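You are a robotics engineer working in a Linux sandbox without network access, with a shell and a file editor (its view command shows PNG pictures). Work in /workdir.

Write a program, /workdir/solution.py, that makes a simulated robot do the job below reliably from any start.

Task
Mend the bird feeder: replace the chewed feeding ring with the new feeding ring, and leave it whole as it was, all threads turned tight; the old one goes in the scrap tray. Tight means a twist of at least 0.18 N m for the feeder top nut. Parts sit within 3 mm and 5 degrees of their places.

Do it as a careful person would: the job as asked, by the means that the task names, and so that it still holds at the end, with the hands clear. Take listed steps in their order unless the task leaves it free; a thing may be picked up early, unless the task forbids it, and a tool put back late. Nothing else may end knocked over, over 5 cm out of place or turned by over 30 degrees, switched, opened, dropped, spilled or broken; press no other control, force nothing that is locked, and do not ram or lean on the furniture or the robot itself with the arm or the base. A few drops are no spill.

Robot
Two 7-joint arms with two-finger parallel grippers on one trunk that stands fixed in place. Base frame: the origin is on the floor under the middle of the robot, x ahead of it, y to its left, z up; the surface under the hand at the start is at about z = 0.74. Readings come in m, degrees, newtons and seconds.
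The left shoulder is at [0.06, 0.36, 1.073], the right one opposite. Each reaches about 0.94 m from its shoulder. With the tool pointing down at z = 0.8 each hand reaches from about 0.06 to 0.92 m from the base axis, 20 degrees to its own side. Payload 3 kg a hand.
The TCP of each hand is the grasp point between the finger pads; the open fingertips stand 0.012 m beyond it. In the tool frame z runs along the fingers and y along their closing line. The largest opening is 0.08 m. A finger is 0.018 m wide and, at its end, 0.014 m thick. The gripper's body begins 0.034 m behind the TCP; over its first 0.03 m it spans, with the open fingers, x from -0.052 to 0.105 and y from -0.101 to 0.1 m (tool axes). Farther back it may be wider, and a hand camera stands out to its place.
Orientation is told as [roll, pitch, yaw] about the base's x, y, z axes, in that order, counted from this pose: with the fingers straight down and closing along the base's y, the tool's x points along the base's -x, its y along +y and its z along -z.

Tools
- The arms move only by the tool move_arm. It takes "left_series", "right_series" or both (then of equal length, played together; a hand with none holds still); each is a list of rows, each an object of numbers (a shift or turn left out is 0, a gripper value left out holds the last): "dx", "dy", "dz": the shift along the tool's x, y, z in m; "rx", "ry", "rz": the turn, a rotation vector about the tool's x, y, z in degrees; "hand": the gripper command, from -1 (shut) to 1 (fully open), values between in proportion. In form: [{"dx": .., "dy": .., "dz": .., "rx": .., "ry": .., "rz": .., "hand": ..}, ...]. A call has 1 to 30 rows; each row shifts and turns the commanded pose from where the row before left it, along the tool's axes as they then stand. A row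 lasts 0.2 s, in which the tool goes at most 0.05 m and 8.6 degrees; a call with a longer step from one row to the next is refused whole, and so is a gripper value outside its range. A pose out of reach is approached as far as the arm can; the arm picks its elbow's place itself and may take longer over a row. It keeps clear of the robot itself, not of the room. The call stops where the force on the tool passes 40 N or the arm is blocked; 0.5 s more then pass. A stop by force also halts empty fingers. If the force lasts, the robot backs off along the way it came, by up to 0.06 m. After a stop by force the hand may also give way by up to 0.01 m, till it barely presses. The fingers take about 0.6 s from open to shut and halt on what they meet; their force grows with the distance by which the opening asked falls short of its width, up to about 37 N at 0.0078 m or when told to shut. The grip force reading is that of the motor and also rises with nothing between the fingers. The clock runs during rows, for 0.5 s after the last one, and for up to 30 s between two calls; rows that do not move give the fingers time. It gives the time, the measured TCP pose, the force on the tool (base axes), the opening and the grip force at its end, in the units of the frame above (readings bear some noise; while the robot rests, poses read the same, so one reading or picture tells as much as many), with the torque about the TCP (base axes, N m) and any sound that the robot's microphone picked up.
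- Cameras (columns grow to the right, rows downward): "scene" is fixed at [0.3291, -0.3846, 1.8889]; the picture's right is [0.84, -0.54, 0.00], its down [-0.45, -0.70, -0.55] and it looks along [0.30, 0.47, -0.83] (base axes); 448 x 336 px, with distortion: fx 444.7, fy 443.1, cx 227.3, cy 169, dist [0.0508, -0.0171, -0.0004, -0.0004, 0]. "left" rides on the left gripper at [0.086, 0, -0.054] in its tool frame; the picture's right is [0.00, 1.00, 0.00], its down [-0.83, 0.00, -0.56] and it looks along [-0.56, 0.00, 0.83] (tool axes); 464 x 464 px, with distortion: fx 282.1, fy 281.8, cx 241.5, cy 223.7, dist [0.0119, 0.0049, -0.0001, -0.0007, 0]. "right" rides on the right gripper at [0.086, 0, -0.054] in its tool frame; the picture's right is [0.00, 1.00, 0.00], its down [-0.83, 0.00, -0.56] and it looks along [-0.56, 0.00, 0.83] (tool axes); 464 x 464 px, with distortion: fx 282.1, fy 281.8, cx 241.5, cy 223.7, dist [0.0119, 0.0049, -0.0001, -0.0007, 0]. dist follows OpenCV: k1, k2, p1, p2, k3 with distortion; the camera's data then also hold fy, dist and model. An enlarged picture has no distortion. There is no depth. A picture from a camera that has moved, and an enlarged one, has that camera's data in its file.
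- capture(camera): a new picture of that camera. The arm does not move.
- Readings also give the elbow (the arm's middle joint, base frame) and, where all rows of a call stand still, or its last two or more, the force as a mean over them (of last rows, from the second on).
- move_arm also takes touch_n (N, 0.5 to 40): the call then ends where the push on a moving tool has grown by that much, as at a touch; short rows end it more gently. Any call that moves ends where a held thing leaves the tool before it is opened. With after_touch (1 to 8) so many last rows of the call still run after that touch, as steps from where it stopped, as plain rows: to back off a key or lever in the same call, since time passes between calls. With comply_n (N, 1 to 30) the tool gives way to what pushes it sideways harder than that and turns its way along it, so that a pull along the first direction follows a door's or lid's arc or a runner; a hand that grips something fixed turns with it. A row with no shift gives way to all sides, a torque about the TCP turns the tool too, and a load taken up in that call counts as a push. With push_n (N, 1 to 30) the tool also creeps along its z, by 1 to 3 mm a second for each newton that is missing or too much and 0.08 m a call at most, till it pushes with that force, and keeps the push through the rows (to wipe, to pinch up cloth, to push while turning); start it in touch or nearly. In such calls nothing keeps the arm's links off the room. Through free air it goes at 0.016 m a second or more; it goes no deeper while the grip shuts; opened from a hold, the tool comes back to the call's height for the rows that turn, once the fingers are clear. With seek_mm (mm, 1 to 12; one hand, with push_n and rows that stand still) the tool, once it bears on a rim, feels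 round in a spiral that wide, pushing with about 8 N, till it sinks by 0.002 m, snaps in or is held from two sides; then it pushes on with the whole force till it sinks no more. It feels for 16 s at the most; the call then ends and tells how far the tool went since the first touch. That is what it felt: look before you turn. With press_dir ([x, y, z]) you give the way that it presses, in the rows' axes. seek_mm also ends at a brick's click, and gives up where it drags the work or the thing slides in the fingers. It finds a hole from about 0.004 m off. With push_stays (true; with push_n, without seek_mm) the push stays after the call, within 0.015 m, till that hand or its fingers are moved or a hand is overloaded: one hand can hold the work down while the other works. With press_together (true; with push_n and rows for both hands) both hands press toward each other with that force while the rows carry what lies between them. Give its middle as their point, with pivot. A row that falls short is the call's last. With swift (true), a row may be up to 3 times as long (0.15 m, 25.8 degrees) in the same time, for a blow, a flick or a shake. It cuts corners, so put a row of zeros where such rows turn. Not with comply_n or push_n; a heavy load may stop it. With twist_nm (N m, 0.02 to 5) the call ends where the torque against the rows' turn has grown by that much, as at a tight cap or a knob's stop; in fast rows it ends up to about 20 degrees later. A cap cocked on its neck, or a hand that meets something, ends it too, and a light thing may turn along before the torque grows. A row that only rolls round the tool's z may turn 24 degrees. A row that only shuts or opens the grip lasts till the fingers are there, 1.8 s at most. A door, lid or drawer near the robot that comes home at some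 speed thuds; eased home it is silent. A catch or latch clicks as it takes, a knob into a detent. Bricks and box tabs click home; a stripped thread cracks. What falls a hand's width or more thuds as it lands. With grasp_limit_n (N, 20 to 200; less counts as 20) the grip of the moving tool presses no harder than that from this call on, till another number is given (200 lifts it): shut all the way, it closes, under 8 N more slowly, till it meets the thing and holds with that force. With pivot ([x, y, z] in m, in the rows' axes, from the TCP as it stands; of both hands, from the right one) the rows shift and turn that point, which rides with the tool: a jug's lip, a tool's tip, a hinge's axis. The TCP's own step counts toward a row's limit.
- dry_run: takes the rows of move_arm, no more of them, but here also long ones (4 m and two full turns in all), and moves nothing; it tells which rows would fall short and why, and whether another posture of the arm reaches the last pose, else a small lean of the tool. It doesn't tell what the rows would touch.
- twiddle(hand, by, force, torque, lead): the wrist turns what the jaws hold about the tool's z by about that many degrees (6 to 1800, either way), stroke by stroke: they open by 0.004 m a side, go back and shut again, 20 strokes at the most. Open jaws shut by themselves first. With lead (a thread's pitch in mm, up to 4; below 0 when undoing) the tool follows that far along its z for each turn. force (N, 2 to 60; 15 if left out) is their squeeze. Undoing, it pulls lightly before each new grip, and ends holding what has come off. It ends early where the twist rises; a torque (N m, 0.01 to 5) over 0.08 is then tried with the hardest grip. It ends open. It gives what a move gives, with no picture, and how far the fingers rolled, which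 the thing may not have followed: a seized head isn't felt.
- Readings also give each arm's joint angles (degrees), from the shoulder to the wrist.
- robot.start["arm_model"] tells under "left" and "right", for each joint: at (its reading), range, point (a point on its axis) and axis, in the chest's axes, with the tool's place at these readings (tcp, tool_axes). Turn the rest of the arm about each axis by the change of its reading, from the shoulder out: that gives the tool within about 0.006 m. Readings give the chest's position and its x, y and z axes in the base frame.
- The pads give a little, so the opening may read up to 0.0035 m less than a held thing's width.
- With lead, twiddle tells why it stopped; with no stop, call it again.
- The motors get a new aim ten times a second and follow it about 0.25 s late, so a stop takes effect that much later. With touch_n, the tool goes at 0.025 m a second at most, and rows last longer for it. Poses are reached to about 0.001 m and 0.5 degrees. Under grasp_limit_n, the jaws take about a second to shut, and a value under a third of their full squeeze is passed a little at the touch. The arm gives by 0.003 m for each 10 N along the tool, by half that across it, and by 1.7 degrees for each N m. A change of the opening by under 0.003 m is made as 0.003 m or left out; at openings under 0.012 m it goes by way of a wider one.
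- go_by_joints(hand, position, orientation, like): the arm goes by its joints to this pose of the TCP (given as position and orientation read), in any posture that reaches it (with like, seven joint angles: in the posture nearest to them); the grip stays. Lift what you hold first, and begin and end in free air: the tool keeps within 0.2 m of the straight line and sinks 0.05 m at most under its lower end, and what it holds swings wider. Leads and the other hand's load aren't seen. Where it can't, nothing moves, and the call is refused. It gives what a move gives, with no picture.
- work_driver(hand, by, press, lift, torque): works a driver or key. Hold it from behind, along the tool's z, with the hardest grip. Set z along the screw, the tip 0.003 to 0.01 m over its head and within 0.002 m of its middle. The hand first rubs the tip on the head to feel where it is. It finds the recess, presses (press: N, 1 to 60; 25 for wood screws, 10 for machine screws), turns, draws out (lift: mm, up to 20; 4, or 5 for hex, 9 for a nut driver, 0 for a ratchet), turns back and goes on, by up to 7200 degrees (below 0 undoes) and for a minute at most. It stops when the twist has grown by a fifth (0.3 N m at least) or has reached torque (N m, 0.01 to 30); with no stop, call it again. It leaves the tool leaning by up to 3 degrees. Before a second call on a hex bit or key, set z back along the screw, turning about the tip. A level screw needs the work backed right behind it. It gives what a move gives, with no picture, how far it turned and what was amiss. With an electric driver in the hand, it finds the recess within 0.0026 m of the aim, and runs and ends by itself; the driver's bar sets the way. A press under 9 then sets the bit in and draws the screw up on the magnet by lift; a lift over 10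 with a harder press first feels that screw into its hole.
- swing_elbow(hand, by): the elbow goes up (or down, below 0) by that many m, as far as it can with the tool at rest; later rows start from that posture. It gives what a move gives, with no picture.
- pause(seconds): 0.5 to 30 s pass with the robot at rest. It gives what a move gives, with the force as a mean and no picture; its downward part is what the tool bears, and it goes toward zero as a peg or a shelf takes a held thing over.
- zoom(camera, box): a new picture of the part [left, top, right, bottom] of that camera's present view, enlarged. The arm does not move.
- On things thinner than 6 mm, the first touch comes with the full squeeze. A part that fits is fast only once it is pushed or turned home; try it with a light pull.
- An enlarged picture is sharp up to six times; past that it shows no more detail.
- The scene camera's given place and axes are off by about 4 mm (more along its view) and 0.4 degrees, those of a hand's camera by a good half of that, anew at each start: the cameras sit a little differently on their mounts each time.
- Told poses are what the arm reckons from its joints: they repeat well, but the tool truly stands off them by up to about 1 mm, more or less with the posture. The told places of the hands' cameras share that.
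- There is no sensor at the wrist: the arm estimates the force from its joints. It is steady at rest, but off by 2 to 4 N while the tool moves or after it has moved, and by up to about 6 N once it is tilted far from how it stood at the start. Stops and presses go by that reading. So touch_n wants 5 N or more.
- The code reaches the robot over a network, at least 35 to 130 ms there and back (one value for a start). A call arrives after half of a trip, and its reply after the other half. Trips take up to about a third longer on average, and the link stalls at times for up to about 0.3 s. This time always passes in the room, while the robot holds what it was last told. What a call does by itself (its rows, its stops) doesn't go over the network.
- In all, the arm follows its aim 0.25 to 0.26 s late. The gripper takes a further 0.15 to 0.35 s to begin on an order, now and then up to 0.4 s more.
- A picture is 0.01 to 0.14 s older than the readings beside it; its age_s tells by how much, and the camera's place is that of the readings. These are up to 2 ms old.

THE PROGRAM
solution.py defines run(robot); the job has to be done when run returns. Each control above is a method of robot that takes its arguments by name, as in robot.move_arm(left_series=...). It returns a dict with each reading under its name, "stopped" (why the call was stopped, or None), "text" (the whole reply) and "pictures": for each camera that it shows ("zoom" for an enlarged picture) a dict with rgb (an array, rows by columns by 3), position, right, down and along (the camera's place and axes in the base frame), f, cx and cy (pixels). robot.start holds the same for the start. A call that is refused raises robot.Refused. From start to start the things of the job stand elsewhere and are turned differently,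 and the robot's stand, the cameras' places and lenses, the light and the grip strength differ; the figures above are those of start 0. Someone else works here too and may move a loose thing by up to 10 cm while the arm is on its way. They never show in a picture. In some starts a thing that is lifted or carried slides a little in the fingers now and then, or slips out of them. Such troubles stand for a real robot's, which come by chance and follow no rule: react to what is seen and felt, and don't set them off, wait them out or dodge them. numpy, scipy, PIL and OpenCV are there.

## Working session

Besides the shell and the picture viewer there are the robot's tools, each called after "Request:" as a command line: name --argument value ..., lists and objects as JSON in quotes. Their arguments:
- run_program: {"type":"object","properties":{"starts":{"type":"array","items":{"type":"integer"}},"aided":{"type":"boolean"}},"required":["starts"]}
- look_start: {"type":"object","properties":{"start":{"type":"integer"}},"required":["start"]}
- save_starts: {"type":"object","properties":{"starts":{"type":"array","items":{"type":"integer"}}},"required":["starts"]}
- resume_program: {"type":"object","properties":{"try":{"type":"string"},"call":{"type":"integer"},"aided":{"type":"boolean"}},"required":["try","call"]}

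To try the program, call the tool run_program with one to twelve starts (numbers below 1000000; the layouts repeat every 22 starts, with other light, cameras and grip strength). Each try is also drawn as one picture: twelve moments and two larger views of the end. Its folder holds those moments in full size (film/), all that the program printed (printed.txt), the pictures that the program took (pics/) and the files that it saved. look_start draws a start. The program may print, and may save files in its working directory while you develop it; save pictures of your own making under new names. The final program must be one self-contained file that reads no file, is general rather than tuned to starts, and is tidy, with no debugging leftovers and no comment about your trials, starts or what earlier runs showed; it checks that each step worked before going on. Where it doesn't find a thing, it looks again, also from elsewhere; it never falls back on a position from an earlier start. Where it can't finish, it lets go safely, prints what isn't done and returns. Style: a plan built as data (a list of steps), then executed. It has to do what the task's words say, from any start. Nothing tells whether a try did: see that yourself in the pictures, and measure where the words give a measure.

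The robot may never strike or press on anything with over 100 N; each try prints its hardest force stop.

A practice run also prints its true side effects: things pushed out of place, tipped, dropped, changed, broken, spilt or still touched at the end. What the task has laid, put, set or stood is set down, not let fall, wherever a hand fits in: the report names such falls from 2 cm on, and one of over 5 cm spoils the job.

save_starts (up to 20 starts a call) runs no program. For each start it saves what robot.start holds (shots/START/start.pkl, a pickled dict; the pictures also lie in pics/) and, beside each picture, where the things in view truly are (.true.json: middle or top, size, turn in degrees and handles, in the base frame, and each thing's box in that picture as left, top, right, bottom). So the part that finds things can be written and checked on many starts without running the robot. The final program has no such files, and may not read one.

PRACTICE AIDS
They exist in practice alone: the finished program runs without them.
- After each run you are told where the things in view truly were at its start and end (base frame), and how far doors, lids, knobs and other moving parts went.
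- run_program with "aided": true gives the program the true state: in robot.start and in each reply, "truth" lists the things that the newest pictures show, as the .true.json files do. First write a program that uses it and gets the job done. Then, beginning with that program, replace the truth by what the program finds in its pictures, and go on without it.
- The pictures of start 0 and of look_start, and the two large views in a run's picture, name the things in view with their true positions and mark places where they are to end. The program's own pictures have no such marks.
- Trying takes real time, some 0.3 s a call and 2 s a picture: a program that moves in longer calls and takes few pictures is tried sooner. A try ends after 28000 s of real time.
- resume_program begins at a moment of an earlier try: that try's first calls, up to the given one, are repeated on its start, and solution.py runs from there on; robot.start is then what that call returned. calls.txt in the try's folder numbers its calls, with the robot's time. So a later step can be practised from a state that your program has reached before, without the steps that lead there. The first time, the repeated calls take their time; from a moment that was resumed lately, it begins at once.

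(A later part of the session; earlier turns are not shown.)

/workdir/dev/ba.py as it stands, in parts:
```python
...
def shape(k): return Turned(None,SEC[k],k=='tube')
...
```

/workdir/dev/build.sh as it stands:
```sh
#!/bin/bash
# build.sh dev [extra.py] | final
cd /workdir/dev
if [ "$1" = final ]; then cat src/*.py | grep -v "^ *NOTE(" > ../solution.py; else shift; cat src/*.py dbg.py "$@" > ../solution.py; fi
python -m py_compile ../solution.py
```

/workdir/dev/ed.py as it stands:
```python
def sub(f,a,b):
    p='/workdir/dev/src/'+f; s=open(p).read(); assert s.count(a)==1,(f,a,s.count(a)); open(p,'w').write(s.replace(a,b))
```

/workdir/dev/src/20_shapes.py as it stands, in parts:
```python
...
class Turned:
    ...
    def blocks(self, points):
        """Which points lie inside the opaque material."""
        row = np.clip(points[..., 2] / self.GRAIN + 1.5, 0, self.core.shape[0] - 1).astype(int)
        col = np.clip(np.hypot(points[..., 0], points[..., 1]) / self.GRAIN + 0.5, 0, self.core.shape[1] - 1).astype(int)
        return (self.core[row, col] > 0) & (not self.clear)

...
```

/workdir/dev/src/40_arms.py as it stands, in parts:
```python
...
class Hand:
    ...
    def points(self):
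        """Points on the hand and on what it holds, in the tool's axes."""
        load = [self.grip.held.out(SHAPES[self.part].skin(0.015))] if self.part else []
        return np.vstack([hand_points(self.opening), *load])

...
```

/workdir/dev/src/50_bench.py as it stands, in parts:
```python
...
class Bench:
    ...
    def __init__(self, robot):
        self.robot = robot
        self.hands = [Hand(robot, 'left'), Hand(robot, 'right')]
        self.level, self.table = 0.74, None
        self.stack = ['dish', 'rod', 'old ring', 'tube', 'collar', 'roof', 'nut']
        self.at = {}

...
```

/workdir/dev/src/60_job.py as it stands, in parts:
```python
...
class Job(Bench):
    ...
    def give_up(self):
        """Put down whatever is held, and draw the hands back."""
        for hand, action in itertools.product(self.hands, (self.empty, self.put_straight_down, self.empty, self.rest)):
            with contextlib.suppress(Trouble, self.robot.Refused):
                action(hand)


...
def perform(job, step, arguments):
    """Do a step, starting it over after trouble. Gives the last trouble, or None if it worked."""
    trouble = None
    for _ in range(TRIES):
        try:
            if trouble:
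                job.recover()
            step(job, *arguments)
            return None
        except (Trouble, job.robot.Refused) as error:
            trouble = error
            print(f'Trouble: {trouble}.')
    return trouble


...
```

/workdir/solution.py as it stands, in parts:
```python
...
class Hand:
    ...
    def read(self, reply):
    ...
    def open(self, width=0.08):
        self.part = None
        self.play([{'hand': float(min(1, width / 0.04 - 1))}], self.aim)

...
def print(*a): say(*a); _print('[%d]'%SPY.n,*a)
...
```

```bash
cd /workdir/runs; grep -n "collar" 036_start57/log.txt | sed 's/  */ /g' | cut -c1-200 | head -20; echo; grep -h "Trouble\|Not done\|mended" 038_start57/log.txt | head; grep -n "exam collar\|way collar" 038_start57/log.txt | sed 's/  */ /g' | cut -c1-250; grep -l "no hand can get" */log.txt; grep -h "no hand can get" */log.txt | sort | uniq | head -20
```

```text
57:[138 248s] STEP take the collar off cpu 30
58:[138 248s] way collar left tilt 0 yaw 0 lean 0 lands 0
60:[142 253s] seen collar [0.5363 0.2067 0.8516] lean 0.1 0.95/0.99 err [0.3 0.6 1.6] tilt 0 yaw -172.0
63:[146 260s] FORCED DROP collar 4 6
64:[149 264s] Trouble: the collar slipped out of the fingers.
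65:[152 267s] sighted collar ('0.88', array([0.5349, 0.2066, 0.8538]), 'lean 0', 'err [-0. 0.6 3.8] tilt 0 yaw -172.0')
66:[160 282s] exam collar left cam [ 0.9 -0.6 3.3] [0.536 0.2067 0.8754] axis [ 0.002 0.0106 -0.9999] lean 179.4 [('0', [0.89, 0.9, 0.92, 0.92]), ('179', [0.88, 0.91, 0.91, 0.94])] err [1. 0.8 7.4] ti
67:[160 282s] way collar left tilt -25 yaw 0 lean 179 lands 90
68:[162 291s] seen collar [0.5363 0.207 0.8748] lean 179.9 0.96/0.98 err [1.3 1. 6.8] tilt 0 yaw -172.0
71:[167 298s] held collar off [ 0.2 0.6 -0.3] tilt 0.2 0.80/0.29 err [1.1 0.5 6.7] tilt 0 yaw -172.0
72:[167 298s] spot collar [0.62 0.37 0.7412]
73:[170 307s] held collar off [ 1.8 -0.6 1.3] tilt 0.2 0.80/0.58 0.80/0.58 err [1.1 6.3 1.4] tilt 90 yaw -8.0
76:[172 311s] lowered collar 0.8
77:[176 315s] seen collar [0.6158 0.3812 0.7682] lean 90.2 0.79/0.80 err [1. 6.3 2.2] tilt 90 yaw -101.0
134:[257 465s] Not done: put the new ring on; put the tube on; put the collar on; put the roof on; screw the nut on tight; put the chewed ring in the scrap tray; check the feeder.

[302 524s] The feeder is mended and the chewed ring is in the scrap tray.
022_start18/log.txt
024_start14/log.txt
024_start4/log.txt
036_start34/log.txt
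036_start45/log.txt
036_start46/log.txt
036_start54/log.txt
036_start57/log.txt
036_start62/log.txt
039_start54/log.txt
[125 217s] Trouble: no hand can get at the roof.
[169 313s] Trouble: no hand can get at the new ring.
[178 338s] Trouble: no hand can get at the new ring.
[187 363s] Trouble: no hand can get at the new ring.
[216 381s] Trouble: no hand can get at the new ring.
[223 389s] Trouble: no hand can get at the old ring.
[233 399s] Trouble: no hand can get at the new ring.
[256 453s] Trouble: no hand can get at the new ring.
[259 458s] Trouble: no hand can get at the roof.
[365 640s] Trouble: no hand can get at the nut.
[367 644s] Trouble: no hand can get at the nut.
[99 192s] Trouble: no hand can get at the nut.
```

```bash
cd /workdir/dev; cat src/30_vision.py; sed -n '/def support/,/def search/p' src/50_bench.py
```

```text
# ---------------------------------------------------------------- pictures

def camera_pose(picture):
    axes = np.column_stack([picture[k] for k in ('right', 'down', 'along')])
    return Pose(np.array(picture['position'], float), Rotation.from_matrix(axes).as_matrix())


def project(lens, local):
    """Pixels of points given in a camera's axes."""
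    x, y = np.moveaxis(local[..., :2] / np.maximum(local[..., 2:], 1e-3), -1, 0)
    if lens.get('dist') is not None:
        k1, k2, p1, p2, _ = lens['dist']
        r2 = np.minimum(x * x + y * y, 2.0)
        gain = 1 + k1 * r2 + k2 * r2 * r2
        x, y = (x * gain + 2 * p1 * x * y + p2 * (r2 + 2 * x * x),
                y * gain + 2 * p2 * x * y + p1 * (r2 + 2 * y * y))
    return np.stack([lens['cx'] + lens['f'] * x, lens['cy'] + lens.get('fy', lens['f']) * y], -1)


def sample(image, pixels):
    """The picture's values at pixels of any array shape."""
    flat = pixels.reshape(-1, 2).astype(np.float32)
    padded = np.resize(flat, (len(flat) // 2000 + 1, 2000, 2))
    values = cv2.remap(image, padded, None, cv2.INTER_LINEAR, borderMode=cv2.BORDER_REPLICATE)
    return values.reshape(-1, *image.shape[2:])[:len(flat)].reshape(*pixels.shape[:-1], *image.shape[2:])


def in_gripper(points, opening):
    """Which points, in the tool's axes, lie in the fingers or the palm."""
    x, y, z = np.moveaxis(points, -1, 0)
    y, back = np.abs(y) - opening / 2, np.maximum(0, -z - 0.006)
    finger = (np.abs(x) < 0.0115 + 0.2 * back) & (z < 0.0135) & (y > 0.0003) & (y < 0.017 + 1.3 * back)
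    return finger | ((z < -0.034) & (np.abs(x) < 0.025))


class View:
    """A picture with its camera's pose and, for a hand's camera, the gripper that may be in the way."""

    def __init__(self, picture, mount_error=None, tool=None, opening=0.0):
        self.lens, self.tool, self.opening = picture, tool, opening
        self.told = camera_pose(picture)
        self.camera = self.told.carry(mount_error or upright(0, 0, 0))
        self.rgb = np.ascontiguousarray(picture['rgb'], np.float32)
        self.tone = np.log(cv2.GaussianBlur(self.rgb, (0, 0), 0.8) + 25)
        self.hsv = cv2.cvtColor(cv2.GaussianBlur(self.rgb, (0, 0), 1.0) / 255, cv2.COLOR_RGB2HSV)
        self.fields = {}

    def pixels(self, points):
        return project(self.lens, self.camera.into(points))

    def scale(self, point):
        """Pixels to the metre at a point."""
        return self.lens['f'] / max(0.03, self.camera.into(point)[2])

    def framed(self, pixels):
        return np.all((pixels > 3) & (pixels < np.array(self.rgb.shape[1::-1]) - 4), axis=-1)

    def unhidden(self, points, things):
        """Which points neither the things nor the gripper hide."""
        rays = points[:, None] + unit(self.camera.p - points)[:, None] * np.arange(0.001, 0.15, 0.0012)[:, None]
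        ahead = self.camera.into(rays)[..., 2] > 0
        hit = np.zeros(ahead.shape, bool)
        for shape, pose in things:
            hit |= shape.blocks(pose.into(rays))
        free = ~(hit & ahead).any(1)
        return free & self.past_gripper(points) if self.tool else free

    def past_gripper(self, points):
        reach = np.minimum(np.linalg.norm(points - self.camera.p, axis=1)[:, None], np.arange(0.06, 0.14, 0.003))
        rays = self.camera.p + unit(points - self.camera.p)[:, None] * reach[..., None]
        return ~in_gripper(self.tool.into(rays), self.opening).any(1)

    def is_colour(self, colour):
        (h0, h1), (s0, s1), (v0, v1) = COLOURS[colour]
        h, s, v = np.moveaxis(self.hsv, -1, 0)
        return (((h - h0) % 360 <= h1 - h0) & (s >= s0) & (s <= s1) & (v >= v0) & (v <= v1)).astype(np.float32)

    def share(self, colour, points, unseen=0):
        """For each row of points, the share of those in the picture that have the colour."""
        pixels = self.pixels(points)
        seen = self.framed(pixels)
        count = seen.sum(-1)
        return np.where(count >= 6, (sample(self.is_colour(colour), pixels) * seen).sum(-1) / (count + 1e-9), unseen)

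    def cover(self, things):
        """A mask of the pixels that the things take up."""
        mask = np.zeros(self.rgb.shape[:2], np.float32)
        for shape, pose in things:
            if self.camera.into(pose.p)[2] > shape.radius:
                outline = np.clip(self.pixels(pose.out(shape.skin(0.01))), -2000, 2000).astype(np.int32)
                cv2.fillConvexPoly(mask, cv2.convexHull(outline), 1)
        return mask

    def contrast(self, points, others):
        """For each row of points, how much their hue differs from that at a row of others, from 0 to 1."""
        here, there = (np.median(sample(self.tone, self.pixels(p)), axis=1) for p in (points, others))
        gap = np.ptp(here - there, axis=1)
        return gap ** 2 / (gap ** 2 + 0.12 ** 2)

    def edge_field(self, blur):
        """Edge direction (as a doubled angle) times a strength that levels off at 1."""
        blur = round(max(0.3, blur), 1)
        if blur not in self.fields:
            gy, gx = np.gradient(cv2.GaussianBlur(self.tone, (0, 0), blur), axis=(0, 1))
            xx, yy, xy = (gx * gx).sum(2), (gy * gy).sum(2), (gx * gy).sum(2)
            floor = 4 * np.median(xx + yy) + (0.012 / max(1.0, blur)) ** 2
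            self.fields[blur] = np.dstack([xx - yy, 2 * xy]) / (xx + yy + floor)[..., None]
        return self.fields[blur]

    def outline(self, model, others):
        """The visible edge points of placed shapes, and their normals in the picture."""
        points, tangents = [], []
        for shape, pose in model:
            p, t = shape.edges(pose.into(self.camera.p))
            points.append(pose.out(p))
            tangents.append(t @ pose.R.T)
        points, tangents = np.vstack(points), np.vstack(tangents)
        keep = self.unhidden(points, model + others)
        along = unit(self.pixels(points + 1e-4 * tangents) - self.pixels(points))
        return points[keep], along[keep, ::-1] * [1, -1]

    def nearest_edges(self, pixels, normals, reach):
        """For each pixel: how far along its normal the likeliest edge lies, and how clear it is."""
        steps = np.arange(-int(2 * reach) - 3, int(2 * reach) + 4) / 2
        line = pixels[:, None] + normals[:, None] * steps[:, None]
        aside = normals[:, None, ::-1] * [1.5, -1.5]
        profile = sum(sample(self.tone, line + k * aside) for k in (-1, 0, 1)) / 3
        slope = np.linalg.norm(profile[:, 2:] - profile[:, :-2], axis=2)
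        left, mid, right = slope[:, :-2], slope[:, 1:-1], slope[:, 2:]
        steps = steps[2:-2]
        clarity = mid ** 2 / (mid ** 2 + 0.04 ** 2) * ((mid >= left) & (mid > right))
        best = np.arange(len(pixels)), np.argmax(clarity * mid ** 0.3 * np.exp(-(steps / reach) ** 2), axis=1)
        bend = np.minimum(left[best] - 2 * mid[best] + right[best], -1e-9)
        return steps[best[1]] + np.clip((left[best] - right[best]) / bend, -1, 1) / 4, clarity[best]


def placed(group, pose):
    """A group is a list of (shape, height over the group's foot); this gives each shape its pose."""
    return [(shape, pose.shifted(pose.axis * lift)) for shape, lift in group]


def scores(view, group, pose, others, offsets, step):
    """How well edges and colours bear out the group at each offset from a pose: (edges, colours)."""
    model = placed(group, pose)
    points, normals = view.outline(model, others)
    useful = view.framed(view.pixels(points + offsets[::len(offsets) // 30 + 1, None])).any(0)
    keep = np.flatnonzero(useful)[::useful.sum() // 140 + 1]
    pixels = view.pixels(points[keep] + offsets[:, None])
    nx, ny = normals[keep].T
    field = sample(view.edge_field(0.4 * step * view.scale(pose.p + UP * group[-1][1])), pixels)
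    seen = view.framed(pixels)
    agree = (field[..., 0] * (nx * nx - ny * ny) + field[..., 1] * 2 * nx * ny) * seen
    edges = agree.sum(1) / np.maximum(seen.sum(1), max(36, 0.5 * len(keep)))
    colours = np.ones(len(offsets))
    for shape, place in model:
        skin = place.out(shape.skin(shape.radius / 3))
        shows = view.unhidden(skin, model + others)
        if shows.mean() > 0.15 or len(model) == 1:
            skin = skin[shows][::shows.sum() // 40 + 1]
            colours = np.minimum(colours, view.share(shape.colour, skin + offsets[:, None], 1))
    return edges, colours


def fit(views, group, pose, others, slack, reach=0.002, calibrate=False):
    """Slide a group onto the edges in the views.

    slack: how far it may plausibly be off (level, in height, in lean, in yaw; m and degrees).
    With calibrate, the error of the camera's mount is fitted as well. Gives (pose, mount error).
    """
    level, height, lean, yaw = slack
    spread = np.r_[level, level, height, np.radians([lean, lean, yaw]),
                   np.array([0.003] * 3 + [0.005] * 3) * (1 if calibrate else 1e-6)]
    change = np.zeros(12)
    for shrink in (1, 0.6, 0.35, 0.2, 0.2):
        rows, gaps, clarities, widths = [], [], [], []
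        for view in views:
            points, normals = view.outline(placed(group, pose), others)
            keep = view.framed(view.pixels(points))
            points, normals = points[keep], normals[keep]
            if not len(points):
                continue
            pixels, local = view.pixels(points), view.camera.into(points)
            width = max(1.5, reach * shrink * view.scale(points.mean(0)))
            gap, clarity = view.nearest_edges(pixels, normals, width)
            pull = np.column_stack([((project(view.lens, local + 1e-5 * e) - pixels) * normals).sum(1) * 1e5
                                    for e in np.eye(3)])
            world = pull @ view.camera.R.T
            rows.append(np.hstack([world, np.cross(points - pose.p, world), -pull, -np.cross(local, pull)]))
            gaps.append(gap), clarities.append(clarity), widths.append(np.full(len(gap), width))
        if not rows:
            break
        rows, gaps, clarities, widths = np.vstack(rows) * spread, *map(np.concatenate, (gaps, clarities, widths))
        step = np.zeros(12)
        for soft in (1.0, 0.6, 0.4, 0.3):
            weight = clarities / (1 + ((gaps - rows @ step) / (soft * widths)) ** 2) ** 2 / (0.8 * widths) ** 2
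            step = np.linalg.solve(rows.T @ (rows * weight[:, None]) + np.eye(12), rows.T @ (weight * gaps) - change)
        change += step
        step *= spread
        pose = Pose(pose.p + step[:3], spin(step[3:6]) @ pose.R)
        for view in views:
            view.camera = view.camera.carry(Pose(step[6:9], spin(step[9:])))
    return pose, views[0].told.inverse().carry(views[0].camera)


def peaks(offsets, values, apart, count):
    """Indices of the best values that lie some way apart."""
    values, best = values.copy(), []
    while len(best) < count and np.isfinite(values).any():
        best.append(np.argmax(values))
        values[np.linalg.norm(offsets - offsets[best[-1]], axis=1) < apart] = -np.inf
    return best


def agreement(view, group, pose, others):
    """How well edges and colours bear out the group at a pose, each from 0 to 1."""
    return [values[0] for values in scores(view, group, pose, others, np.zeros((1, 3)), 0.0005)]


def locate(view, group, guesses, others, radius, slack):
    """The pose of the group within a radius of one of the guesses, or None."""
    size = max(shape.radius for shape, _ in group)
    step = min(max(radius / 14, 0.0005), size / 6, 0.006)
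    offsets, rough = disc(radius, step), []
    for guess in guesses:
        edges, colours = scores(view, group, guess, others, offsets, step)
        merit = edges + 0.5 * np.minimum(colours, 0.6)
        rough += [(merit[i], guess.shifted(offsets[i])) for i in peaks(offsets, merit, size / 2, 2)]
    rough.sort(key=first, reverse=True)
    best, best_merit = None, 0
    for merit, pose in rough[:3]:
        if merit < max(0.2, rough[0][0] - 0.15):
            break
        fine = max(step / 3, 0.0004)
        offsets = disc(5 * fine, fine)
        pose = pose.shifted(offsets[np.argmax(scores(view, group, pose, others, offsets, fine)[0])])
        pose = fit([view], group, pose, others, slack, min(0.002, size / 4))[0]
        edges, colours = agreement(view, group, pose, others)
        NOTE('locate', view, group, pose, others, edges, colours)
        merit = edges + 0.5 * min(colours, 0.6)
        if edges > group[0][0].least_edges and colours > 0.25 and merit > best_merit:
            best, best_merit = pose, merit
    return best


def salience(view, shape, spots, known):
    """How much something new of the shape's colour stands out over each spot, best with bare wood round it."""
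    middles = spots[:, None] + UP * min(shape.radius, shape.height / 2)
    inside = middles + disc(0.8 * shape.radius, shape.radius / 3)
    outside = middles + around(shape.radius + 0.03, 0.0, np.arange(24) * np.pi / 12)
    new = 1 - np.minimum(1, 2 * sample(view.cover(known), view.pixels(inside)).mean(1))
    return new * view.share(shape.colour, inside) ** 0.5 * view.share('wood', outside) * view.contrast(inside, outside)


def likely_spots(view, shape, spots, known):
    merit = salience(view, shape, spots, known)
    return [spots[i] for i in peaks(spots, merit, 0.06, 5) if merit[i] > 0.12]


    def support(self, name, pose, sightings):
        """How clearly the sightings, taken together, show a thing at that place."""
        apart = [np.linalg.norm(self.middle(name, other) - self.middle(name, pose)) for _, other in sightings]
        return sum((clarity - 0.2) * max(0, 1 - (d / 0.03) ** 2) for (clarity, _), d in zip(sightings, apart))

    def survey(self):
        """Find the feeder, the new ring and the tray, and map the table."""
        views = []
        for hand in self.hands:
            hand.go(hand.stance.shifted(UP * max(0, self.level + 0.3 - hand.pose.p[2])))
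        for hand in self.hands[::-1]:
            self.clear_for(hand)
            views += [self.lookout(hand, *spot) for spot in LOOKOUTS]
        self.rest(self.hands[0])
        self.table, scene = Table(self.level, views, []), self.scene()
        for name in ('dish', 'new ring', 'tray'):
            for lean in (0, 180):
                sightings = [s for s in (self.spot_in(view, name, lean) for view in [*views, scene]) if s]
                if any(self.support(name, pose, sightings) > 0.6 for _, pose in sightings):
                    break
            if not sightings:
                raise Trouble(f'the {name} is nowhere to be seen')
            self.note(name, max(sightings, key=lambda s: self.support(name, s[1], sightings))[1])
            NOTE('found', self, name, len(sightings), round(self.support(name, self.at[name], sightings), 2))
        self.table = Table(self.level, views, self.things())
        NOTE('map', self)
        self.hands.sort(key=lambda h: -h.side * (self.at['dish'].p[1] + self.at['new ring'].p[1]))

    def search(self, hand, name):
```

```bash
cd /workdir/dev; ./build.sh final; awk 'length>120{print FILENAME": "FNR": "length": "$0}' ../solution.py; python -m pyflakes ../solution.py 2>&1 | head; wc ../solution.py; python - <<'E'
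import ast,re
src=open('/workdir/solution.py').read(); t=ast.parse(src)
# names defined but used only once
names=[n.name for n in ast.walk(t) if isinstance(n,(ast.FunctionDef,ast.ClassDef))]+[x.id for n in t.body if isinstance(n,ast.Assign) for tg in n.targets for x in ast.walk(tg) if isinstance(x,ast.Name)]
for n in sorted(set(names)):
    if len(re.findall(r'\b'+n+r'\b',src))<2: print('unused',n)
for f in ast.walk(t):
    if isinstance(f,ast.FunctionDef):
        st={x.id for x in ast.walk(f) if isinstance(x,ast.Name) and isinstance(x.ctx,ast.Store)}|{a.arg for a in f.args.args}
        ld={x.id for x in ast.walk(f) if isinstance(x,ast.Name) and isinstance(x.ctx,ast.Load)}
        u=st-ld-{'_','self'}
        if u: print(f.name,u)
at_st={x.attr for x in ast.walk(t) if isinstance(x,ast.Attribute) and isinstance(x.ctx,ast.Store)}; at_ld={x.attr for x in ast.walk(t) if isinstance(x,ast.Attribute) and isinstance(x.ctx,ast.Load)}
print('attrs',at_st-at_ld)
E
```

```text
../solution.py: 120: 121:         col = np.clip(np.hypot(points[..., 0], points[..., 1]) / self.GRAIN + 0.5, 0, self.core.shape[1] - 1).astype(int)
../solution.py: 873: 121: SIDES = [((-100, -130, -70), 0, 0.135), ((-10, -35, 15), 0, 0.095), ((75, 50, 95), 0, 0.095), ((110, 90, 70), 50, 0.125)]
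python3.13: No module named pyflakes
 1778 10356 87900 ../solution.py
edges {'eye'}
attrs set()
```

```bash
cd /workdir/dev; python - <<'E'
from ed import sub
sub('20_shapes.py','''        row = np.clip(points[..., 2] / self.GRAIN + 1.5, 0, self.core.shape[0] - 1).astype(int)
        col = np.clip(np.hypot(points[..., 0], points[..., 1]) / self.GRAIN + 0.5, 0, self.core.shape[1] - 1).astype(int)
''','''        x, y, z = np.moveaxis(points / self.GRAIN, -1, 0)
        row = np.clip(z + 1.5, 0, self.core.shape[0] - 1).astype(int)
        col = np.clip(np.hypot(x, y) + 0.5, 0, self.core.shape[1] - 1).astype(int)
''')
sub('50_bench.py','''SIDES = [((-100, -130, -70), 0, 0.135), ((-10, -35, 15), 0, 0.095), ((75, 50, 95), 0, 0.095), ((110, 90, 70), 50, 0.125)]''','''SIDES = [((-100, -130, -70), 0, 0.135), ((-10, -35, 15), 0, 0.095), ((75, 50, 95), 0, 0.095),
         ((110, 90, 70), 50, 0.125)]''')
sub('60_job.py','''        except (Trouble, job.robot.Refused) as error:''','''        except job.mishaps as error:''')
sub('60_job.py','''            with contextlib.suppress(Trouble, self.robot.Refused):''','''            with contextlib.suppress(*self.mishaps):''')
sub('50_bench.py','''        self.robot = robot
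        self.hands =''','''        self.robot = robot
        self.mishaps = (Trouble, robot.Refused, ValueError)   # the last: a picture with nothing to measure in it
        self.hands =''')
E
python lg.py 049_start58 30 110 200 | grep -v " mv " | head -40; ./build.sh dev
```

```text
[30 54s] exam roof left cam [ 0.3 2.3 -1. ] [0.6279 0.3762 0.8479] axis [ 0.0058 -0.0144 0.9999] lean 0.9 [('1', 0.86, 0.85)] err [0. 0.8 0.9] tilt 1 yaw -64.0
[30 54s] joints left [ 2. 8. -24. 120. 2. 48. -102.] [ 20. 11. -10. 124. 62. 68. 70.]
[30 54s] STEP unscrew the nut cpu 16
[32 61s] seen dish [0.6275 0.3776 0.742 ] lean 0.8 0.83/0.85 err [ 0.9 -0.4 0.6] tilt 1 yaw -66.0
[34 62s] seen nut [0.6282 0.376 0.8919] lean 0.2 0.65/0.80 err [ 0.2 -0. 0.9] tilt 1 yaw -66.0
[39 70s] seen roof [0.628 0.3762 0.848 ] lean 0.4 0.76/0.78 err [0.1 1. 1. ] tilt 1 yaw -64.0
[39 70s] seen nut [0.6279 0.3763 0.892 ] lean 0.0 0.72/0.84 0.71/0.84 0.73/0.84 err [-0.2 0.3 1. ] tilt 1 yaw -66.0
[39 70s] gap 0.03
[60 113s] seen roof [0.6356 0.3785 0.8483] lean 0.7 0.76/0.91 err [0.6 0.2 1.3] tilt 1 yaw -65.0
[60 113s] seen nut [0.6348 0.378 0.8954] lean 0.2 0.71/0.92 0.71/0.92 0.71/0.91 err [-0.2 0.9 1.4] tilt 1 yaw 122.0
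[60 113s] gap 3.02
[72 136s] Trouble: the fingers did not get the nut.
[76 145s] seen dish [0.6538 0.3724 0.7424] lean 0.8 0.42/0.76 err [-2.3 1. 2. ] tilt 0 yaw -75.0
[78 148s] seen dish [0.6549 0.3724 0.7408] lean 0.2 0.84/0.79 err [0. 1.2 0.4] tilt 0 yaw -75.0
[80 149s] seen nut [0.6557 0.3714 0.8947] lean 0.1 0.59/0.80 err [0.7 0.4 0.7] tilt 0 yaw -14.0
[85 158s] seen roof [0.6551 0.3721 0.8469] lean 0.1 0.88/0.75 err [0.2 1. 0.9] tilt 0 yaw -72.0
[85 158s] seen nut [0.6548 0.3718 0.8946] lean 0.0 0.68/0.84 0.69/0.84 0.66/0.84 err [-0.2 0.8 0.6] tilt 0 yaw -14.0
[85 158s] gap 3.69
[104 198s] seen roof [0.6552 0.3729 0.8468] lean 0.1 0.89/0.75 err [0.3 0.9 0.8] tilt 0 yaw -72.0
[104 198s] seen nut [0.6547 0.3727 0.8976] lean 0.1 0.69/0.84 0.70/0.84 0.60/0.84 err [-0.3 0.7 0.6] tilt 0 yaw -163.0
[104 198s] gap 6.80
```

Request:
run_program --starts '[82,83,84,85,86,87,88,89,90,91,92,93]' --aided true

```text
start 82: the program ran to its end; ended at 626 s after 352 calls; force stops 0; side effects: none; picture: runs/050_start82/film.png
truly, at the start (base frame, m): bird feeder dish middle [0.739, 0.073, 0.821], turned -99.0 degrees; new feeding ring middle [0.794, 0.398, 0.758], turned -99.0 degrees; seed tube middle [0.739, 0.073, 0.816], turned -99.0 degrees; feeder roof middle [0.739, 0.073, 0.868], turned -99.0 degrees; feeder top nut middle [0.739, 0.073, 0.902], turned -99.0 degrees; chewed feeding ring middle [0.739, 0.073, 0.766], turned -99.0 degrees; feeder scrap top [0.75, -0.13, 0.744], turned -90.0 degrees; scrap tray middle [0.75, -0.13, 0.755], turned -90.0 degrees
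truly, at the end (base frame, m): bird feeder dish middle [0.741, 0.071, 0.821], turned -100.0 degrees; new feeding ring middle [0.741, 0.072, 0.766], turned -91.0 degrees; seed tube middle [0.74, 0.071, 0.816], turned -98.0 degrees; feeder roof middle [0.741, 0.071, 0.868], turned -69.0 degrees; feeder top nut middle [0.741, 0.071, 0.902], turned 28.0 degrees; chewed feeding ring middle [0.75, -0.128, 0.762], turned -129.0 degrees; feeder scrap top [0.75, -0.13, 0.744], turned -90.0 degrees
[352] The feeder is mended and the chewed ring is in the scrap tray.

start 83: the program ran to its end; ended at 619 s after 353 calls; force stops 0; side effects: none; picture: runs/050_start83/film.png
truly, at the start (base frame, m): bird feeder dish middle [0.524, 0.045, 0.821], turned -124.0 degrees; new feeding ring middle [0.653, 0.344, 0.758], turned -99.0 degrees; seed tube middle [0.524, 0.045, 0.816], turned -124.0 degrees; feeder roof middle [0.524, 0.045, 0.868], turned -124.0 degrees; feeder top nut middle [0.524, 0.045, 0.902], turned -124.0 degrees; chewed feeding ring middle [0.524, 0.045, 0.766], turned -124.0 degrees; feeder scrap top [0.65, -0.23, 0.744], turned -90.0 degrees; scrap tray middle [0.65, -0.23, 0.755], turned -90.0 degrees; bird feeder leaflet middle [0.891, 0.173, 0.873], turned -82.0 degrees
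truly, at the end (base frame, m): bird feeder dish middle [0.526, 0.042, 0.821], turned -123.0 degrees; new feeding ring middle [0.527, 0.042, 0.766], turned -89.0 degrees; seed tube middle [0.527, 0.041, 0.816], turned -124.0 degrees; feeder roof middle [0.527, 0.041, 0.868], turned -123.0 degrees; feeder top nut middle [0.526, 0.042, 0.902], turned 51.0 degrees; chewed feeding ring middle [0.648, -0.229, 0.762], turned -72.0 degrees; feeder scrap top [0.65, -0.23, 0.744], turned -90.0 degrees
[353] The feeder is mended and the chewed ring is in the scrap tray.

start 84: the program ran to its end; ended at 643 s after 362 calls; force stops 0; side effects: none; picture: runs/050_start84/film.png
truly, at the start (base frame, m): bird feeder dish middle [0.684, 0.13, 0.821], turned -159.0 degrees; new feeding ring middle [0.85, 0.2, 0.758], turned -112.0 degrees; seed tube middle [0.684, 0.13, 0.816], turned -159.0 degrees; feeder roof middle [0.684, 0.13, 0.868], turned -159.0 degrees; feeder top nut middle [0.684, 0.13, 0.902], turned -159.0 degrees; chewed feeding ring middle [0.684, 0.13, 0.766], turned -159.0 degrees; feeder scrap top [0.75, -0.18, 0.744], turned -90.0 degrees; scrap tray middle [0.75, -0.18, 0.755], turned -90.0 degrees
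truly, at the end (base frame, m): bird feeder dish middle [0.683, 0.129, 0.821], turned -160.0 degrees; new feeding ring middle [0.683, 0.129, 0.766], turned -112.0 degrees; seed tube middle [0.684, 0.129, 0.816], turned -161.0 degrees; feeder roof middle [0.684, 0.129, 0.868], turned -161.0 degrees; feeder top nut middle [0.683, 0.129, 0.902], turned -88.0 degrees; chewed feeding ring middle [0.749, -0.178, 0.762], turned -170.0 degrees; feeder scrap top [0.75, -0.18, 0.744], turned -90.0 degrees
[362] The feeder is mended and the chewed ring is in the scrap tray.

start 85: the program ran to its end; ended at 658 s after 357 calls; force stops 0; side effects: none; picture: runs/050_start85/film.png
truly, at the start (base frame, m): bird feeder dish middle [0.731, 0.122, 0.821], turned -84.0 degrees; new feeding ring middle [0.79, 0.454, 0.758], turned -84.0 degrees; seed tube middle [0.731, 0.122, 0.816], turned -84.0 degrees; feeder roof middle [0.731, 0.122, 0.868], turned -84.0 degrees; feeder top nut middle [0.731, 0.122, 0.902], turned -84.0 degrees; chewed feeding ring middle [0.731, 0.122, 0.766], turned -84.0 degrees; feeder scrap top [0.7, -0.13, 0.744], turned -90.0 degrees; scrap tray middle [0.7, -0.13, 0.755], turned -90.0 degrees
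truly, at the end (base frame, m): bird feeder dish middle [0.735, 0.121, 0.821], turned -84.0 degrees; new feeding ring middle [0.736, 0.121, 0.766], turned -85.0 degrees; seed tube middle [0.736, 0.12, 0.816], turned -86.0 degrees; feeder roof middle [0.735, 0.121, 0.868], turned -86.0 degrees; feeder top nut middle [0.735, 0.121, 0.902], turned 43.0 degrees; chewed feeding ring middle [0.698, -0.128, 0.762], turned -83.0 degrees; feeder scrap top [0.7, -0.13, 0.744], turned -90.0 degrees
[346] Trouble: the nut does not sit in its place.
[350] Trouble: the nut does not sit in its place.
[352] Trouble: the nut does not sit in its place.
[354] Trouble: the nut does not sit in its place.
[356] Trouble: the nut does not sit in its place.
[357] Not done: check the feeder.

start 86: the program ran to its end; ended at 604 s after 353 calls; force stops 0; side effects: none; picture: runs/050_start86/film.png
truly, at the start (base frame, m): bird feeder dish middle [0.665, 0.083, 0.821], turned -114.0 degrees; new feeding ring middle [0.775, 0.295, 0.758], turned -99.0 degrees; seed tube middle [0.665, 0.083, 0.816], turned -114.0 degrees; feeder roof middle [0.665, 0.083, 0.868], turned -114.0 degrees; feeder top nut middle [0.665, 0.083, 0.902], turned -114.0 degrees; chewed feeding ring middle [0.665, 0.083, 0.766], turned -114.0 degrees; feeder scrap top [0.65, -0.18, 0.744], turned -90.0 degrees; scrap tray middle [0.65, -0.18, 0.755], turned -90.0 degrees; bird feeder leaflet middle [0.945, 0.178, 0.873], turned -93.0 degrees
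truly, at the end (base frame, m): bird feeder dish middle [0.664, 0.082, 0.821], turned -114.0 degrees; new feeding ring middle [0.664, 0.082, 0.766], turned -129.0 degrees; seed tube middle [0.664, 0.082, 0.816], turned -114.0 degrees; feeder roof middle [0.665, 0.082, 0.868], turned -114.0 degrees; feeder top nut middle [0.664, 0.082, 0.902], turned -28.0 degrees; chewed feeding ring middle [0.647, -0.177, 0.762], turned -103.0 degrees; feeder scrap top [0.65, -0.18, 0.744], turned -90.0 degrees
[353] The feeder is mended and the chewed ring is in the scrap tray.

start 87: the program ran to its end; ended at 658 s after 382 calls; force stops 1, the hardest at 40 N; side effects: none; picture: runs/050_start87/film.png
truly, at the start (base frame, m): bird feeder dish middle [0.66, 0.131, 0.821], turned -68.0 degrees; new feeding ring middle [0.576, 0.362, 0.758], turned -79.0 degrees; seed tube middle [0.66, 0.131, 0.816], turned -68.0 degrees; feeder roof middle [0.66, 0.131, 0.868], turned -68.0 degrees; feeder top nut middle [0.66, 0.131, 0.902], turned -68.0 degrees; chewed feeding ring middle [0.66, 0.131, 0.766], turned -68.0 degrees; feeder scrap top [0.75, -0.08, 0.744], turned -90.0 degrees; scrap tray middle [0.75, -0.08, 0.755], turned -90.0 degrees
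truly, at the end (base frame, m): bird feeder dish middle [0.662, 0.13, 0.821], turned -68.0 degrees; new feeding ring middle [0.662, 0.13, 0.766], turned -69.0 degrees; seed tube middle [0.663, 0.13, 0.816], turned -69.0 degrees; tube collar middle [0.662, 0.129, 0.859], turned -55.0 degrees; feeder roof middle [0.661, 0.129, 0.868], turned -68.0 degrees; feeder top nut middle [0.662, 0.13, 0.902], turned 12.0 degrees; chewed feeding ring middle [0.749, -0.08, 0.762], turned -91.0 degrees; feeder scrap top [0.75, -0.08, 0.744], turned -90.0 degrees
[221] Trouble: the collar slipped out of the fingers.
[382] The feeder is mended and the chewed ring is in the scrap tray.

start 88: the program ran to its end; ended at 591 s after 346 calls; force stops 0; side effects: none; picture: runs/050_start88/film.png
truly, at the start (base frame, m): bird feeder dish middle [0.716, 0.303, 0.821], turned -157.0 degrees; new feeding ring middle [0.847, 0.286, 0.758], turned -97.0 degrees; seed tube middle [0.716, 0.303, 0.816], turned -157.0 degrees; feeder roof middle [0.716, 0.303, 0.868], turned -157.0 degrees; feeder top nut middle [0.716, 0.303, 0.902], turned -157.0 degrees; chewed feeding ring middle [0.716, 0.303, 0.766], turned -157.0 degrees; feeder scrap top [0.691, 0.009, 0.744], turned 15.0 degrees; scrap tray middle [0.691, 0.009, 0.755], turned 15.0 degrees
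truly, at the end (base frame, m): bird feeder dish middle [0.735, 0.302, 0.821], turned -159.0 degrees; new feeding ring middle [0.735, 0.302, 0.766], turned -105.0 degrees; seed tube middle [0.734, 0.303, 0.816], turned -161.0 degrees; feeder roof middle [0.734, 0.302, 0.868], turned -161.0 degrees; feeder top nut middle [0.735, 0.302, 0.902], turned 134.0 degrees; chewed feeding ring middle [0.692, 0.009, 0.762], turned 139.0 degrees; feeder scrap top [0.691, 0.009, 0.744], turned 15.0 degrees
[346] The feeder is mended and the chewed ring is in the scrap tray.

start 89: the program ran to its end; ended at 628 s after 348 calls; force stops 0; side effects: none; picture: runs/050_start89/film.png
truly, at the start (base frame, m): bird feeder dish middle [0.718, 0.135, 0.821], turned -45.0 degrees; new feeding ring middle [0.607, 0.166, 0.758], turned -62.0 degrees; seed tube middle [0.718, 0.135, 0.816], turned -45.0 degrees; feeder roof middle [0.718, 0.135, 0.868], turned -45.0 degrees; feeder top nut middle [0.718, 0.135, 0.902], turned -45.0 degrees; chewed feeding ring middle [0.718, 0.135, 0.766], turned -45.0 degrees; feeder scrap top [0.7, -0.23, 0.744], turned -90.0 degrees; scrap tray middle [0.7, -0.23, 0.755], turned -90.0 degrees; bird feeder leaflet middle [0.976, 0.198, 0.873], turned -84.0 degrees
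truly, at the end (base frame, m): bird feeder dish middle [0.719, 0.133, 0.821], turned -46.0 degrees; new feeding ring middle [0.719, 0.133, 0.766], turned -94.0 degrees; seed tube middle [0.719, 0.133, 0.816], turned -44.0 degrees; feeder roof middle [0.72, 0.133, 0.868], turned -46.0 degrees; feeder top nut middle [0.719, 0.133, 0.902], turned 48.0 degrees; chewed feeding ring middle [0.701, -0.231, 0.762], turned -65.0 degrees; feeder scrap top [0.7, -0.23, 0.744], turned -90.0 degrees
[348] The feeder is mended and the chewed ring is in the scrap tray.

start 90: the program ran to its end; ended at 663 s after 379 calls; force stops 0; side effects: none; picture: runs/050_start90/film.png
truly, at the start (base frame, m): bird feeder dish middle [0.579, 0.235, 0.821], turned -134.0 degrees; new feeding ring middle [0.594, 0.347, 0.758], turned -106.0 degrees; seed tube middle [0.579, 0.235, 0.816], turned -134.0 degrees; feeder roof middle [0.579, 0.235, 0.868], turned -134.0 degrees; feeder top nut middle [0.579, 0.235, 0.902], turned -134.0 degrees; chewed feeding ring middle [0.579, 0.235, 0.766], turned -134.0 degrees; feeder scrap top [0.65, -0.08, 0.744], turned -90.0 degrees; scrap tray middle [0.65, -0.08, 0.755], turned -90.0 degrees
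truly, at the end (base frame, m): bird feeder dish middle [0.576, 0.233, 0.821], turned -134.0 degrees; new feeding ring middle [0.576, 0.233, 0.766], turned -77.0 degrees; seed tube middle [0.576, 0.232, 0.816], turned -132.0 degrees; feeder roof middle [0.576, 0.232, 0.868], turned -135.0 degrees; feeder top nut middle [0.576, 0.233, 0.902], turned 48.0 degrees; chewed feeding ring middle [0.649, -0.078, 0.762], turned -144.0 degrees; feeder scrap top [0.65, -0.08, 0.744], turned -90.0 degrees; rack end middle [0.454, -0.8, 0.8], turned -90.0 degrees
[379] The feeder is mended and the chewed ring is in the scrap tray.

start 91: the program ran to its end; ended at 676 s after 383 calls; force stops 0; side effects: none; picture: runs/050_start91/film.png
truly, at the start (base frame, m): bird feeder dish middle [0.605, 0.082, 0.821], turned -135.0 degrees; new feeding ring middle [0.796, 0.336, 0.758], turned -100.0 degrees; seed tube middle [0.605, 0.082, 0.816], turned -135.0 degrees; feeder roof middle [0.605, 0.082, 0.868], turned -135.0 degrees; feeder top nut middle [0.605, 0.082, 0.902], turned -135.0 degrees; chewed feeding ring middle [0.605, 0.082, 0.766], turned -135.0 degrees; feeder scrap top [0.7, -0.23, 0.744], turned -90.0 degrees; scrap tray middle [0.7, -0.23, 0.755], turned -90.0 degrees
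truly, at the end (base frame, m): bird feeder dish middle [0.612, 0.078, 0.821], turned -133.0 degrees; new feeding ring middle [0.612, 0.079, 0.766], turned -120.0 degrees; seed tube middle [0.611, 0.078, 0.816], turned -110.0 degrees; feeder roof middle [0.612, 0.078, 0.868], turned -136.0 degrees; feeder top nut middle [0.612, 0.078, 0.902], turned -100.0 degrees; chewed feeding ring middle [0.698, -0.233, 0.762], turned -125.0 degrees; feeder scrap top [0.7, -0.23, 0.744], turned -90.0 degrees
[122] Trouble: the collar slipped out of the fingers.
[157] Trouble: the tube slipped out of the fingers.
[383] The feeder is mended and the chewed ring is in the scrap tray.

start 92: the program ran to its end; ended at 741 s after 431 calls; force stops 0; side effects: none; picture: runs/050_start92/film.png
truly, at the start (base frame, m): bird feeder dish middle [0.62, 0.288, 0.821], turned -168.0 degrees; new feeding ring middle [0.645, 0.223, 0.77], turned -121.0 degrees; seed tube middle [0.62, 0.288, 0.816], turned -168.0 degrees; feeder roof middle [0.62, 0.288, 0.868], turned -168.0 degrees; feeder top nut middle [0.62, 0.288, 0.902], turned -168.0 degrees; chewed feeding ring middle [0.62, 0.288, 0.766], turned -168.0 degrees; feeder scrap top [0.65, -0.33, 0.744], turned -90.0 degrees
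truly, at the end (base frame, m): bird feeder dish middle [0.596, 0.223, 0.821], turned -172.0 degrees; new feeding ring middle [0.595, 0.223, 0.766], turned -7.0 degrees; seed tube middle [0.595, 0.223, 0.816], turned -172.0 degrees; tube collar middle [0.595, 0.223, 0.859], turned -172.0 degrees; feeder roof middle [0.596, 0.223, 0.868], turned -180.0 degrees; feeder top nut middle [0.596, 0.223, 0.902], turned 89.0 degrees; chewed feeding ring middle [0.649, -0.33, 0.762], turned 157.0 degrees; feeder scrap top [0.65, -0.33, 0.744], turned -90.0 degrees
[50] Trouble: the fingers did not get the nut.
[431] The feeder is mended and the chewed ring is in the scrap tray.

start 93: the program ran to its end; ended at 936 s after 488 calls; force stops 0; side effects: none; picture: runs/050_start93/film.png
truly, at the start (base frame, m): bird feeder dish middle [0.591, 0.268, 0.823], turned -111.0 degrees; new feeding ring middle [0.586, 0.361, 0.766], turned -100.0 degrees; seed tube middle [0.591, 0.269, 0.818], turned -110.0 degrees; feeder roof middle [0.591, 0.268, 0.87], turned -110.0 degrees; feeder top nut middle [0.591, 0.266, 0.904], turned -111.0 degrees; chewed feeding ring middle [0.59, 0.27, 0.768], turned -110.0 degrees; feeder scrap top [0.65, -0.18, 0.744], turned -90.0 degrees; scrap tray middle [0.65, -0.18, 0.755], turned -90.0 degrees; bird feeder leaflet middle [0.862, 0.041, 0.873], turned -85.0 degrees
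truly, at the end (base frame, m): bird feeder dish middle [0.596, 0.273, 0.821], turned -113.0 degrees; new feeding ring middle [0.596, 0.273, 0.766], turned -135.0 degrees; tube collar middle [0.597, 0.273, 0.859], turned -104.0 degrees; feeder roof middle [0.596, 0.272, 0.868], turned -112.0 degrees; feeder top nut middle [0.596, 0.273, 0.902], turned 132.0 degrees; chewed feeding ring middle [0.651, -0.178, 0.762], turned -120.0 degrees; feeder scrap top [0.65, -0.18, 0.744], turned -90.0 degrees
[303] Trouble: the collar slipped out of the fingers.
[488] The feeder is mended and the chewed ring is in the scrap tray.
```

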